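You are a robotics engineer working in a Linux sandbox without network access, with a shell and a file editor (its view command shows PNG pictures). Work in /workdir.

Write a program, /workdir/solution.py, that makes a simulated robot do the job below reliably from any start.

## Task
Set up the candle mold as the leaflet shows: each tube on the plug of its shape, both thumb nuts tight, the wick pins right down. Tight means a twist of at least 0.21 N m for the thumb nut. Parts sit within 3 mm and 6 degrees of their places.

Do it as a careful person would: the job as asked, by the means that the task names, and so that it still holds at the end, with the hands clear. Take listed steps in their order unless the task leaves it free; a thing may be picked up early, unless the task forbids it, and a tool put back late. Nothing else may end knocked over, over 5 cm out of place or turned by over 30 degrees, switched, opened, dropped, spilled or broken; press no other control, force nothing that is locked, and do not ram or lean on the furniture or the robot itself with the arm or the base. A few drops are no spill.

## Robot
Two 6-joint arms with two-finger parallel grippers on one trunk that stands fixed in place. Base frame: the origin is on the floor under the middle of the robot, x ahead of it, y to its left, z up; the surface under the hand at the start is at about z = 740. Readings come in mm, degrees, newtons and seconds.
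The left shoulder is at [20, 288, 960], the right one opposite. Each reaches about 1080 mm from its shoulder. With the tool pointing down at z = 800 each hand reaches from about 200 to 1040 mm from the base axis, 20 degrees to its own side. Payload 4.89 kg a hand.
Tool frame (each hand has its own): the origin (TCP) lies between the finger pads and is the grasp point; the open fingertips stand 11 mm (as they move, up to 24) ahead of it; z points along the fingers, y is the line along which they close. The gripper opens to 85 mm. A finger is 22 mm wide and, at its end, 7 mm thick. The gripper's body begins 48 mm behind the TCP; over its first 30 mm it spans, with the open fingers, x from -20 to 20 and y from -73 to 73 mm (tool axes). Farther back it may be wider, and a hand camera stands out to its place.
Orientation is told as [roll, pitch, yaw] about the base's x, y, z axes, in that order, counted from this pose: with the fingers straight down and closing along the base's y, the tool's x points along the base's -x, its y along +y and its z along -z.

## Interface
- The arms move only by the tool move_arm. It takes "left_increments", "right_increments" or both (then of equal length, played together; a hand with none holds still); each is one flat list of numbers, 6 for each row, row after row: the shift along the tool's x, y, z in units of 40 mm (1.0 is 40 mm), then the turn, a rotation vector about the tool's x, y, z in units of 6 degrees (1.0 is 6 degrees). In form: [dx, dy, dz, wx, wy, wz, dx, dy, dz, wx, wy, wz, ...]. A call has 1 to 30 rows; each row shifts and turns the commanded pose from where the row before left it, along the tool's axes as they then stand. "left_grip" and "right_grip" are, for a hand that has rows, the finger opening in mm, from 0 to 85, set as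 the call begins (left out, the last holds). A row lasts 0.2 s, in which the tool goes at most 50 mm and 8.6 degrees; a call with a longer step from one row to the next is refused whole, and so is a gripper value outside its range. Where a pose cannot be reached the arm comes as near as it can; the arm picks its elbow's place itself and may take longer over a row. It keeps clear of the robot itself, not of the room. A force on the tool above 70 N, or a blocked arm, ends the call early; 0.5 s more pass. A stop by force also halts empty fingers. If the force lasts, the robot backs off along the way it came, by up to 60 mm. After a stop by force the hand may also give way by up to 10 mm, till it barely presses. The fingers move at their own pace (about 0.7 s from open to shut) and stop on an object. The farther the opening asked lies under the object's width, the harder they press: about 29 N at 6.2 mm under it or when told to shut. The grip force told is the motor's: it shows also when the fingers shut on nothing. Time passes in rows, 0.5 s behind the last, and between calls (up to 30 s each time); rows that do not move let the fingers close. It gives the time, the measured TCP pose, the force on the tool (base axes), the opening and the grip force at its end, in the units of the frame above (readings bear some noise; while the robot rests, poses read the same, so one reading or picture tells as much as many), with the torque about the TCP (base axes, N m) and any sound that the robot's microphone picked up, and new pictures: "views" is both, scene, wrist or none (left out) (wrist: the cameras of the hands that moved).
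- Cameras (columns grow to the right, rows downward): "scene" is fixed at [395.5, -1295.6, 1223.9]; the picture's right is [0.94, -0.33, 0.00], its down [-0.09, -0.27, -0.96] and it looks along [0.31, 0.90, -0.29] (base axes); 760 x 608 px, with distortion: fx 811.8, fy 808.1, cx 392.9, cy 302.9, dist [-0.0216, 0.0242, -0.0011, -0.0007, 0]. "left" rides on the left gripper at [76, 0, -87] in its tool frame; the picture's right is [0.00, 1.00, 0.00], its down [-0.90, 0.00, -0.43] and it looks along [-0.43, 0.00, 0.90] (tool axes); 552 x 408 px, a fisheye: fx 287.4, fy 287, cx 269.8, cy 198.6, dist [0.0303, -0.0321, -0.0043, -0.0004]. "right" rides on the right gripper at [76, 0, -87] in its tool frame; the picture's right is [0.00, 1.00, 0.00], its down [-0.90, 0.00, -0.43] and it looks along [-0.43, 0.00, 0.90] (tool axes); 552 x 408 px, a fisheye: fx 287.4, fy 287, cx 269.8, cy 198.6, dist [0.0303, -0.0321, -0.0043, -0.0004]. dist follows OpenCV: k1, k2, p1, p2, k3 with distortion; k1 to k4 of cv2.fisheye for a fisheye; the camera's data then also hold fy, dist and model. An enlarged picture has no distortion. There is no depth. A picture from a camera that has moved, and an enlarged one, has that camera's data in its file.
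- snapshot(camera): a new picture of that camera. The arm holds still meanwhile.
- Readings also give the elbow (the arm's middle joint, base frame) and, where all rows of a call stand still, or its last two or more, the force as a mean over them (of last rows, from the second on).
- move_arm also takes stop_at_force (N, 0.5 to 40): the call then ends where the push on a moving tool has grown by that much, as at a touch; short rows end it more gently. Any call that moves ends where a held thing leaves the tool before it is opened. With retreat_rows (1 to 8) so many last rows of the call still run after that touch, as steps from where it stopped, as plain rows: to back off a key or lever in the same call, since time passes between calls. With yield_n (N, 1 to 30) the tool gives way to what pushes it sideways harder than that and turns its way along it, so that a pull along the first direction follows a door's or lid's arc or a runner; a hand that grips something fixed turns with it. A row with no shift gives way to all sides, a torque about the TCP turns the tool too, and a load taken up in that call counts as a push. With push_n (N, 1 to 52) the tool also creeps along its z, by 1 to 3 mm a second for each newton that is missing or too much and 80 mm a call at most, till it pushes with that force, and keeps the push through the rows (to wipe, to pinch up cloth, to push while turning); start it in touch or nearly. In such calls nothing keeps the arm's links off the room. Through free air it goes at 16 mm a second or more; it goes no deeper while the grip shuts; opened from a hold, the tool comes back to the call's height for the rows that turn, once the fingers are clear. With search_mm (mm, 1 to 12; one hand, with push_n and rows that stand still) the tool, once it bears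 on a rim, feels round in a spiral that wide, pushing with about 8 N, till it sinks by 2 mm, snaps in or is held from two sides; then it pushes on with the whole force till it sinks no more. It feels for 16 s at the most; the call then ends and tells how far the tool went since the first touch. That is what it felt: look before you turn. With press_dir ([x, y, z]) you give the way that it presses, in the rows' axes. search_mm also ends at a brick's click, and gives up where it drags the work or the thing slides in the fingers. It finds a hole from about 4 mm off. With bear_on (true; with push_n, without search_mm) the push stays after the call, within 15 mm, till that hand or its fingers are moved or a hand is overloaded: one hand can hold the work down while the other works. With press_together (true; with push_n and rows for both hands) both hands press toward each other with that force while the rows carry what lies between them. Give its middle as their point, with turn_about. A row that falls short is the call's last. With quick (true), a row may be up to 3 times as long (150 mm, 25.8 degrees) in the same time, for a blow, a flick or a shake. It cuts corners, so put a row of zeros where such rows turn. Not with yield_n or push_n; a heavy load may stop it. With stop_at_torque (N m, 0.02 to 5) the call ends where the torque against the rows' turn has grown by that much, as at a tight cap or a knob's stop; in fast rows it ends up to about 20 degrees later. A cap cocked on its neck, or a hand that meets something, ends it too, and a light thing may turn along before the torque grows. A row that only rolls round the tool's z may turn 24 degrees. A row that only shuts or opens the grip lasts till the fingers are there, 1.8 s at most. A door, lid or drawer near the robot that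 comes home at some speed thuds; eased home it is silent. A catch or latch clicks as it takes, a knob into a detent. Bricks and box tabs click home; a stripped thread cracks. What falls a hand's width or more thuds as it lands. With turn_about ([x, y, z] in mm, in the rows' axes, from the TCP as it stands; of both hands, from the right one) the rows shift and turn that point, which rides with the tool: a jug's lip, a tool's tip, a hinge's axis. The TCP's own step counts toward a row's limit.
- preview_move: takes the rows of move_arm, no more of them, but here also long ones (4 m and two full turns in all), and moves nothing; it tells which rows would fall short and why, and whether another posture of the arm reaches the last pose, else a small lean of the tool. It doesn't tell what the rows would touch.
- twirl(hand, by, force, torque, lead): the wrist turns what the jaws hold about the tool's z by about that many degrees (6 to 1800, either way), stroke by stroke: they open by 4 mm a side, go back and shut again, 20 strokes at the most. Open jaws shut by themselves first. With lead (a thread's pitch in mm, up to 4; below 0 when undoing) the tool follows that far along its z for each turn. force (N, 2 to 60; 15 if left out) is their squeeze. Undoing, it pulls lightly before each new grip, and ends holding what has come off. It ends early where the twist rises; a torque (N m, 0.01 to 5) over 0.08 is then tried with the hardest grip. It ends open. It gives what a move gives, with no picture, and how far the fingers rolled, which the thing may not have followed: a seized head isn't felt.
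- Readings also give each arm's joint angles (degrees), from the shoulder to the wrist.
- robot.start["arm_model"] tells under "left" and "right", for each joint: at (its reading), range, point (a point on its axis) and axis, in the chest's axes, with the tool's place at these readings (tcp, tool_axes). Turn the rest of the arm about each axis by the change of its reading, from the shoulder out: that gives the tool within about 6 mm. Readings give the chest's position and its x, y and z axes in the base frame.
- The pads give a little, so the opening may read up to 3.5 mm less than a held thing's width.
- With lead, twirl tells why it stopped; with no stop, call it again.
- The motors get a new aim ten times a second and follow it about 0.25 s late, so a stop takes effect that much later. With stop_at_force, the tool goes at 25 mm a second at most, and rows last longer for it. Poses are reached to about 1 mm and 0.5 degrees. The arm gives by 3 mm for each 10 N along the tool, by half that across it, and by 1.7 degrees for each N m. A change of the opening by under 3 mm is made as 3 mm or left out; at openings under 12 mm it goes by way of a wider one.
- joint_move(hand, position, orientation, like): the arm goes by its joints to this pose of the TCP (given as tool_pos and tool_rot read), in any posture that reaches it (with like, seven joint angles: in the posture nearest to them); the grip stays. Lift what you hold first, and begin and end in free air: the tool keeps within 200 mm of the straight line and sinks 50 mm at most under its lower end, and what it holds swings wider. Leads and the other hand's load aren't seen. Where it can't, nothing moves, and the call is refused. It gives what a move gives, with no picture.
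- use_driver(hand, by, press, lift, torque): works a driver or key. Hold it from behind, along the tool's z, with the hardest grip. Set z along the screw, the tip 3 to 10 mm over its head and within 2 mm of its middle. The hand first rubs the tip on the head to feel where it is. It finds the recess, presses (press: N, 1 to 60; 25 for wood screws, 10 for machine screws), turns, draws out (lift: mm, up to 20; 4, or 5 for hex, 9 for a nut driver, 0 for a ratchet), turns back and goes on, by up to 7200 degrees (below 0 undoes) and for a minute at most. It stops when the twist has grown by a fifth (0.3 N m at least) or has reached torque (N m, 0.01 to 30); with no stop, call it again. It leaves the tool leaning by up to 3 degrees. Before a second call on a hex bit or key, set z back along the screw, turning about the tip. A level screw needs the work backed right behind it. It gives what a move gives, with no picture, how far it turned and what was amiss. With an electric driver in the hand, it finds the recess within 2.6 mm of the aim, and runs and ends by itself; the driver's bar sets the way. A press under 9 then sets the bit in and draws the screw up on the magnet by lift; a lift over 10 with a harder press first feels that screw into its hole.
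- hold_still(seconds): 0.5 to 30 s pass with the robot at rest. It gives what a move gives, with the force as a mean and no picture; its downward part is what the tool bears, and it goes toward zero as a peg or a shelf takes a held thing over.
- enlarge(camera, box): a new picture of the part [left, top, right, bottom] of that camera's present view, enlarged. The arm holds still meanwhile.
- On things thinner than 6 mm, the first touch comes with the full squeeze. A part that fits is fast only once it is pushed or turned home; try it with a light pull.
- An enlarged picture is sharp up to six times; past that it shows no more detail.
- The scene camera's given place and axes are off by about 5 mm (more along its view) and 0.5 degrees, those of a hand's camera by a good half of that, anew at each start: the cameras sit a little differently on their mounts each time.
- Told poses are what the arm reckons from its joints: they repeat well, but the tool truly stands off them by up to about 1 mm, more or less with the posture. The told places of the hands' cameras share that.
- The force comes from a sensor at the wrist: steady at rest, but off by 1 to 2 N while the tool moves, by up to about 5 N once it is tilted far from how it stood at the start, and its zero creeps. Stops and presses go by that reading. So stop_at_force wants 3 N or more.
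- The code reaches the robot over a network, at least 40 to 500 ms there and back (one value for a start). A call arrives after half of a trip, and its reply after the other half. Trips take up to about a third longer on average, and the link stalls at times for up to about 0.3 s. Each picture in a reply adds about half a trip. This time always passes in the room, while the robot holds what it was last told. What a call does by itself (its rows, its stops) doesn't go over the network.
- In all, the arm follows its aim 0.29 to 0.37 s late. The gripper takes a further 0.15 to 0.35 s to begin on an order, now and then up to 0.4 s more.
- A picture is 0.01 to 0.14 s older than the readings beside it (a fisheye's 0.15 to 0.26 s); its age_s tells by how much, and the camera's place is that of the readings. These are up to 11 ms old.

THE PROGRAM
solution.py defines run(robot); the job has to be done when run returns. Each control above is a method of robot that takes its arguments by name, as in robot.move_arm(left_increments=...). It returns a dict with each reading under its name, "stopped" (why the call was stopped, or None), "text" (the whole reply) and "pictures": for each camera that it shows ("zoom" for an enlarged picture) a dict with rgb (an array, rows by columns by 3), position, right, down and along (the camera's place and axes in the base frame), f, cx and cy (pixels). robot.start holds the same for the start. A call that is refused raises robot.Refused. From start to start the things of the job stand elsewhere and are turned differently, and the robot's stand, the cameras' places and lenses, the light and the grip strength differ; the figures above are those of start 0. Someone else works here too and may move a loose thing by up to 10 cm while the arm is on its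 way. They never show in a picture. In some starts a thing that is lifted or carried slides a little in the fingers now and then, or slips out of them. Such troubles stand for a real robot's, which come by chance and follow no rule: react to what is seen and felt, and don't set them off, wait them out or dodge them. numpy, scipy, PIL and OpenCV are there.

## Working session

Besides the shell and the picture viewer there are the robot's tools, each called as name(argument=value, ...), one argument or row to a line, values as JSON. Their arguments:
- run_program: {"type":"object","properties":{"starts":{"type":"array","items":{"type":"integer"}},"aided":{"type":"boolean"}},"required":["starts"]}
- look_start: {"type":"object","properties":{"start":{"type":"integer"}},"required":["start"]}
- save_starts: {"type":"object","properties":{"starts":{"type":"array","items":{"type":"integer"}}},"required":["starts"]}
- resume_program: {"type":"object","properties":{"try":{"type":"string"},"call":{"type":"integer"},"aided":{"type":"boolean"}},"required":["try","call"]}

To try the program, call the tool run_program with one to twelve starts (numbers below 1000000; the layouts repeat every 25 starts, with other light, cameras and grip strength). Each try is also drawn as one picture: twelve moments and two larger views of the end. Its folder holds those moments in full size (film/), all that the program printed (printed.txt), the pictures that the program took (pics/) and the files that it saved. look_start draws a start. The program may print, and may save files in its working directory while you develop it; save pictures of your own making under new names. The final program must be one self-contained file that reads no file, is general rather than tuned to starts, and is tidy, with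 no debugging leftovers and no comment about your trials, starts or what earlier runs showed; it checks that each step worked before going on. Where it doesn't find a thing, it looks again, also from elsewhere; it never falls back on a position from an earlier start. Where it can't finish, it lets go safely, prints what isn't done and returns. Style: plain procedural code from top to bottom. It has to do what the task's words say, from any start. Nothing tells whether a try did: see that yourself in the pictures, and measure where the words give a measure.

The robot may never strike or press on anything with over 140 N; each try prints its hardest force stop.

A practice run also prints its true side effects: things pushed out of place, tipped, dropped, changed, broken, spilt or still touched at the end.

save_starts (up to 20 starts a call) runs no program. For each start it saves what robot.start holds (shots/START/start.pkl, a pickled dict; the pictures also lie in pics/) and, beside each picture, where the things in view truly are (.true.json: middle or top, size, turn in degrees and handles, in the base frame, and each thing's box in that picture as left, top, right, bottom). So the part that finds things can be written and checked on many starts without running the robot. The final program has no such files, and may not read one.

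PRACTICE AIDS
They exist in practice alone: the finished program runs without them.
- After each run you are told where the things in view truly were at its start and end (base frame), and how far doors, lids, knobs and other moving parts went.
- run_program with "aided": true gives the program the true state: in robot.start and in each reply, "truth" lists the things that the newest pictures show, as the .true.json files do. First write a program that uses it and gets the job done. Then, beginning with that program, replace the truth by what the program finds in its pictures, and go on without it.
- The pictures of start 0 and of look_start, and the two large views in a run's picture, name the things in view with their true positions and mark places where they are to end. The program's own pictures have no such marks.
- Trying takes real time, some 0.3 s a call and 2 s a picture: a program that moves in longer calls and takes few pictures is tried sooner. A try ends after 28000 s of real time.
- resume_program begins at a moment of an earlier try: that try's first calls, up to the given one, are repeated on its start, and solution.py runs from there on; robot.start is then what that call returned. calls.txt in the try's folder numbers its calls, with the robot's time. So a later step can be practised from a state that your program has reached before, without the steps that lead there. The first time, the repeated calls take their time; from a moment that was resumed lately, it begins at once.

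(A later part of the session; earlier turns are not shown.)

View /workdir/runs/063_start163/film.png

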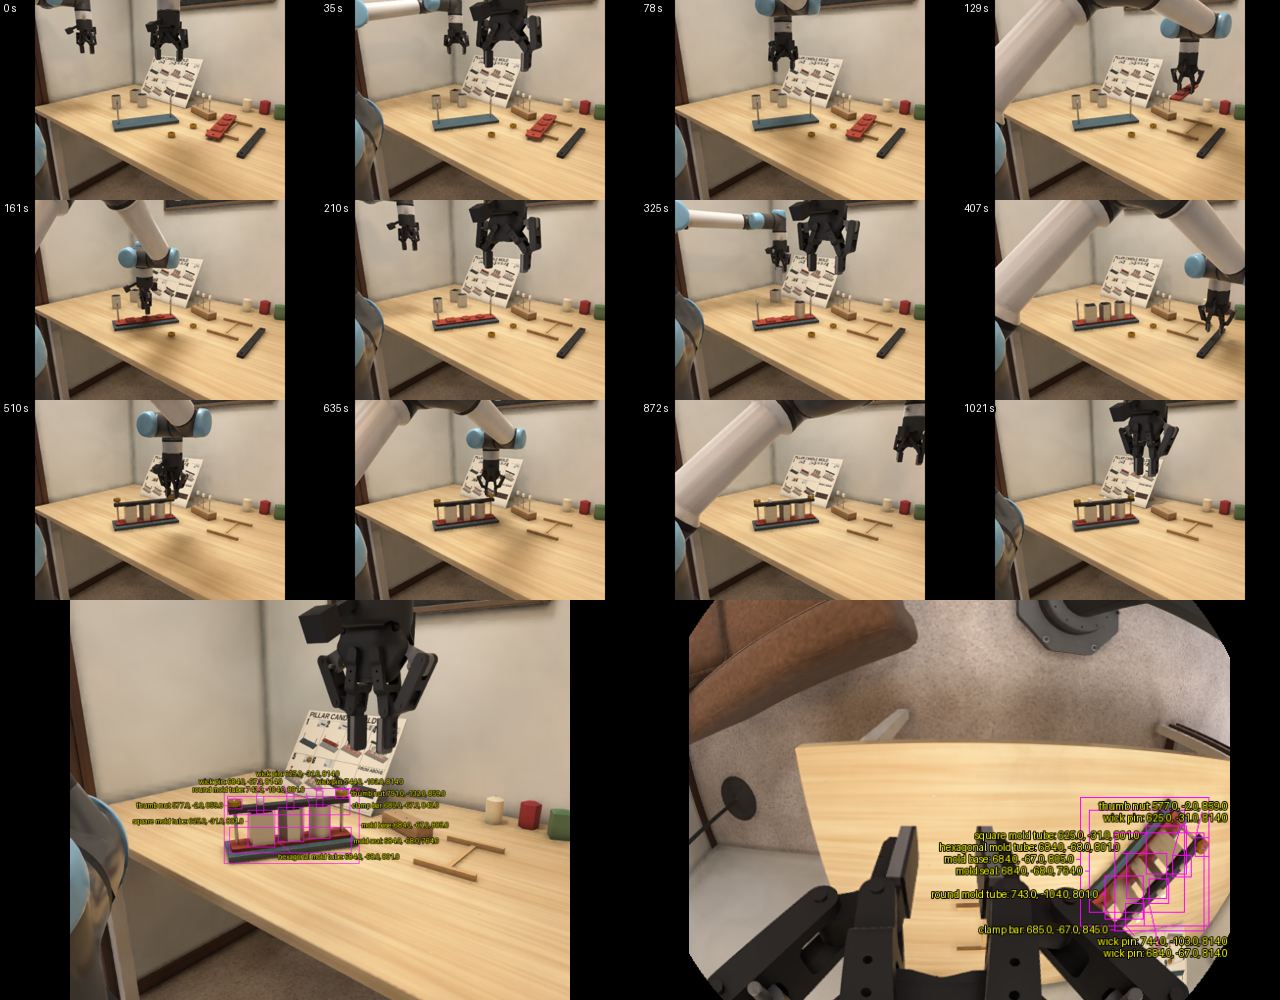

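View /workdir/runs/063_start157/film.png

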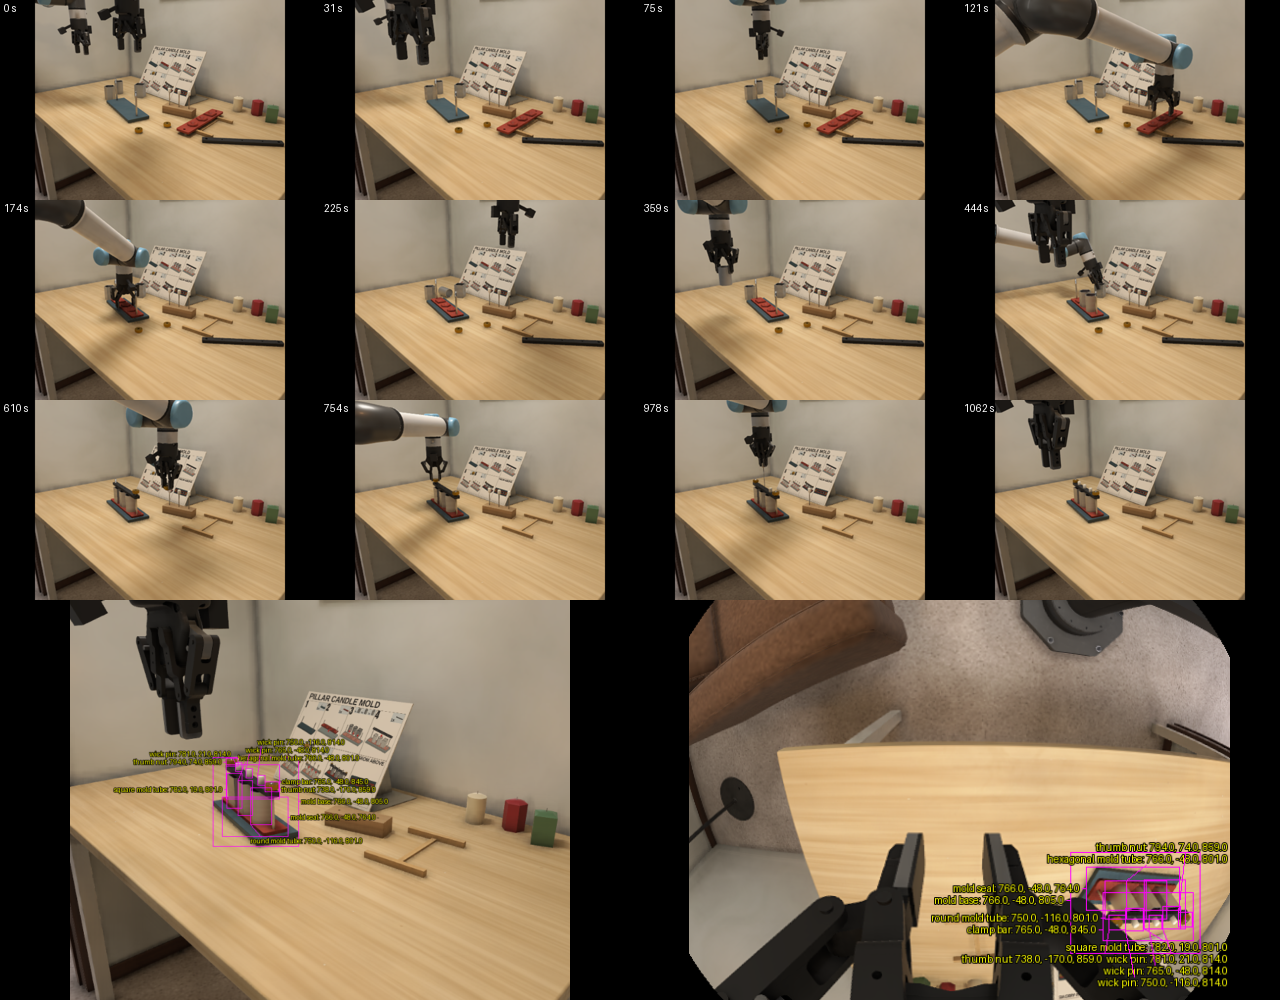

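View /workdir/runs/063_start159/film.png

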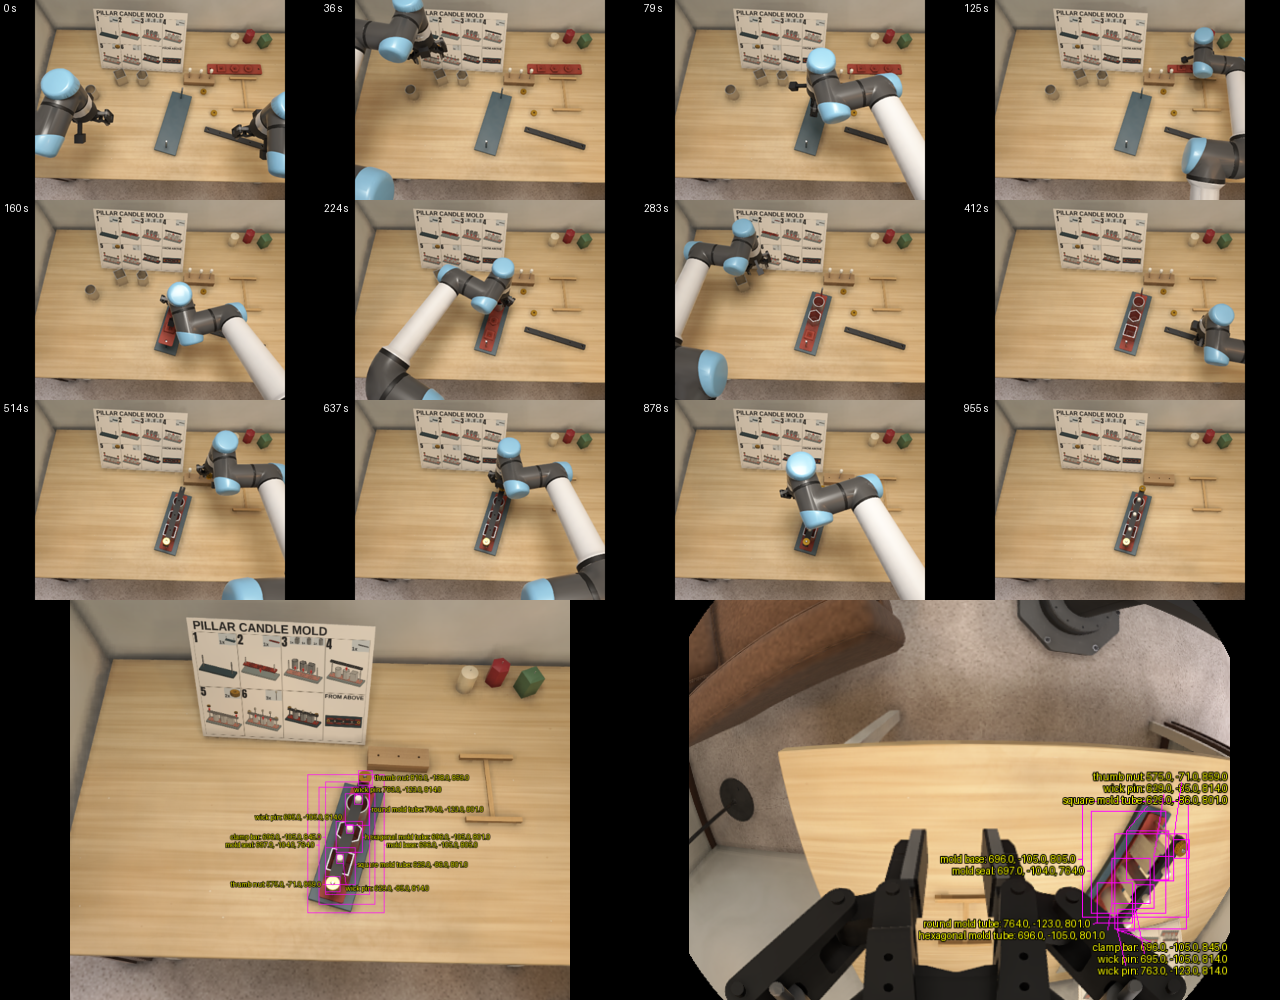

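View /workdir/runs/063_start161/film.png

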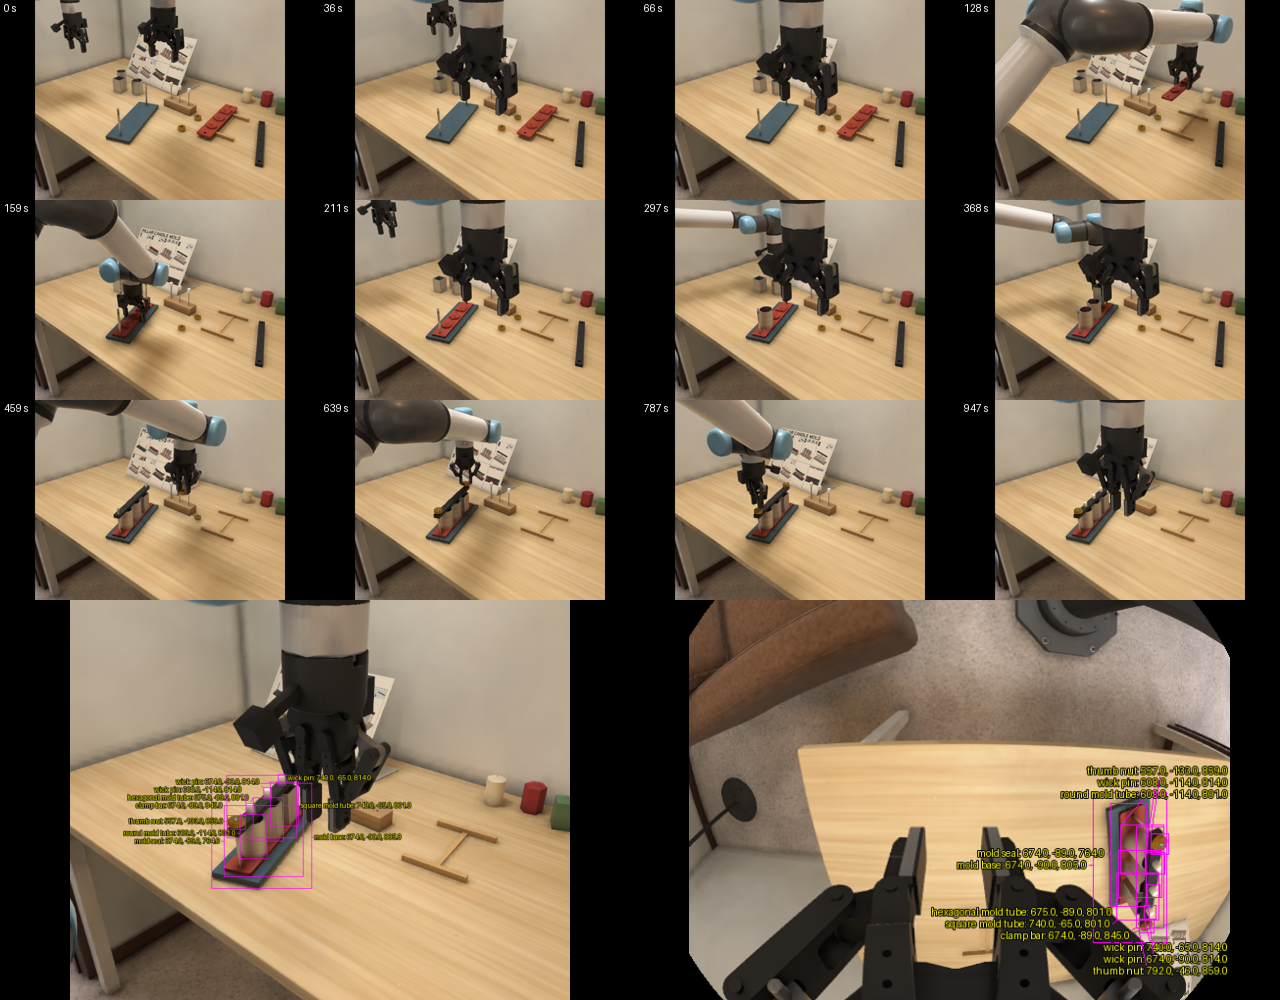

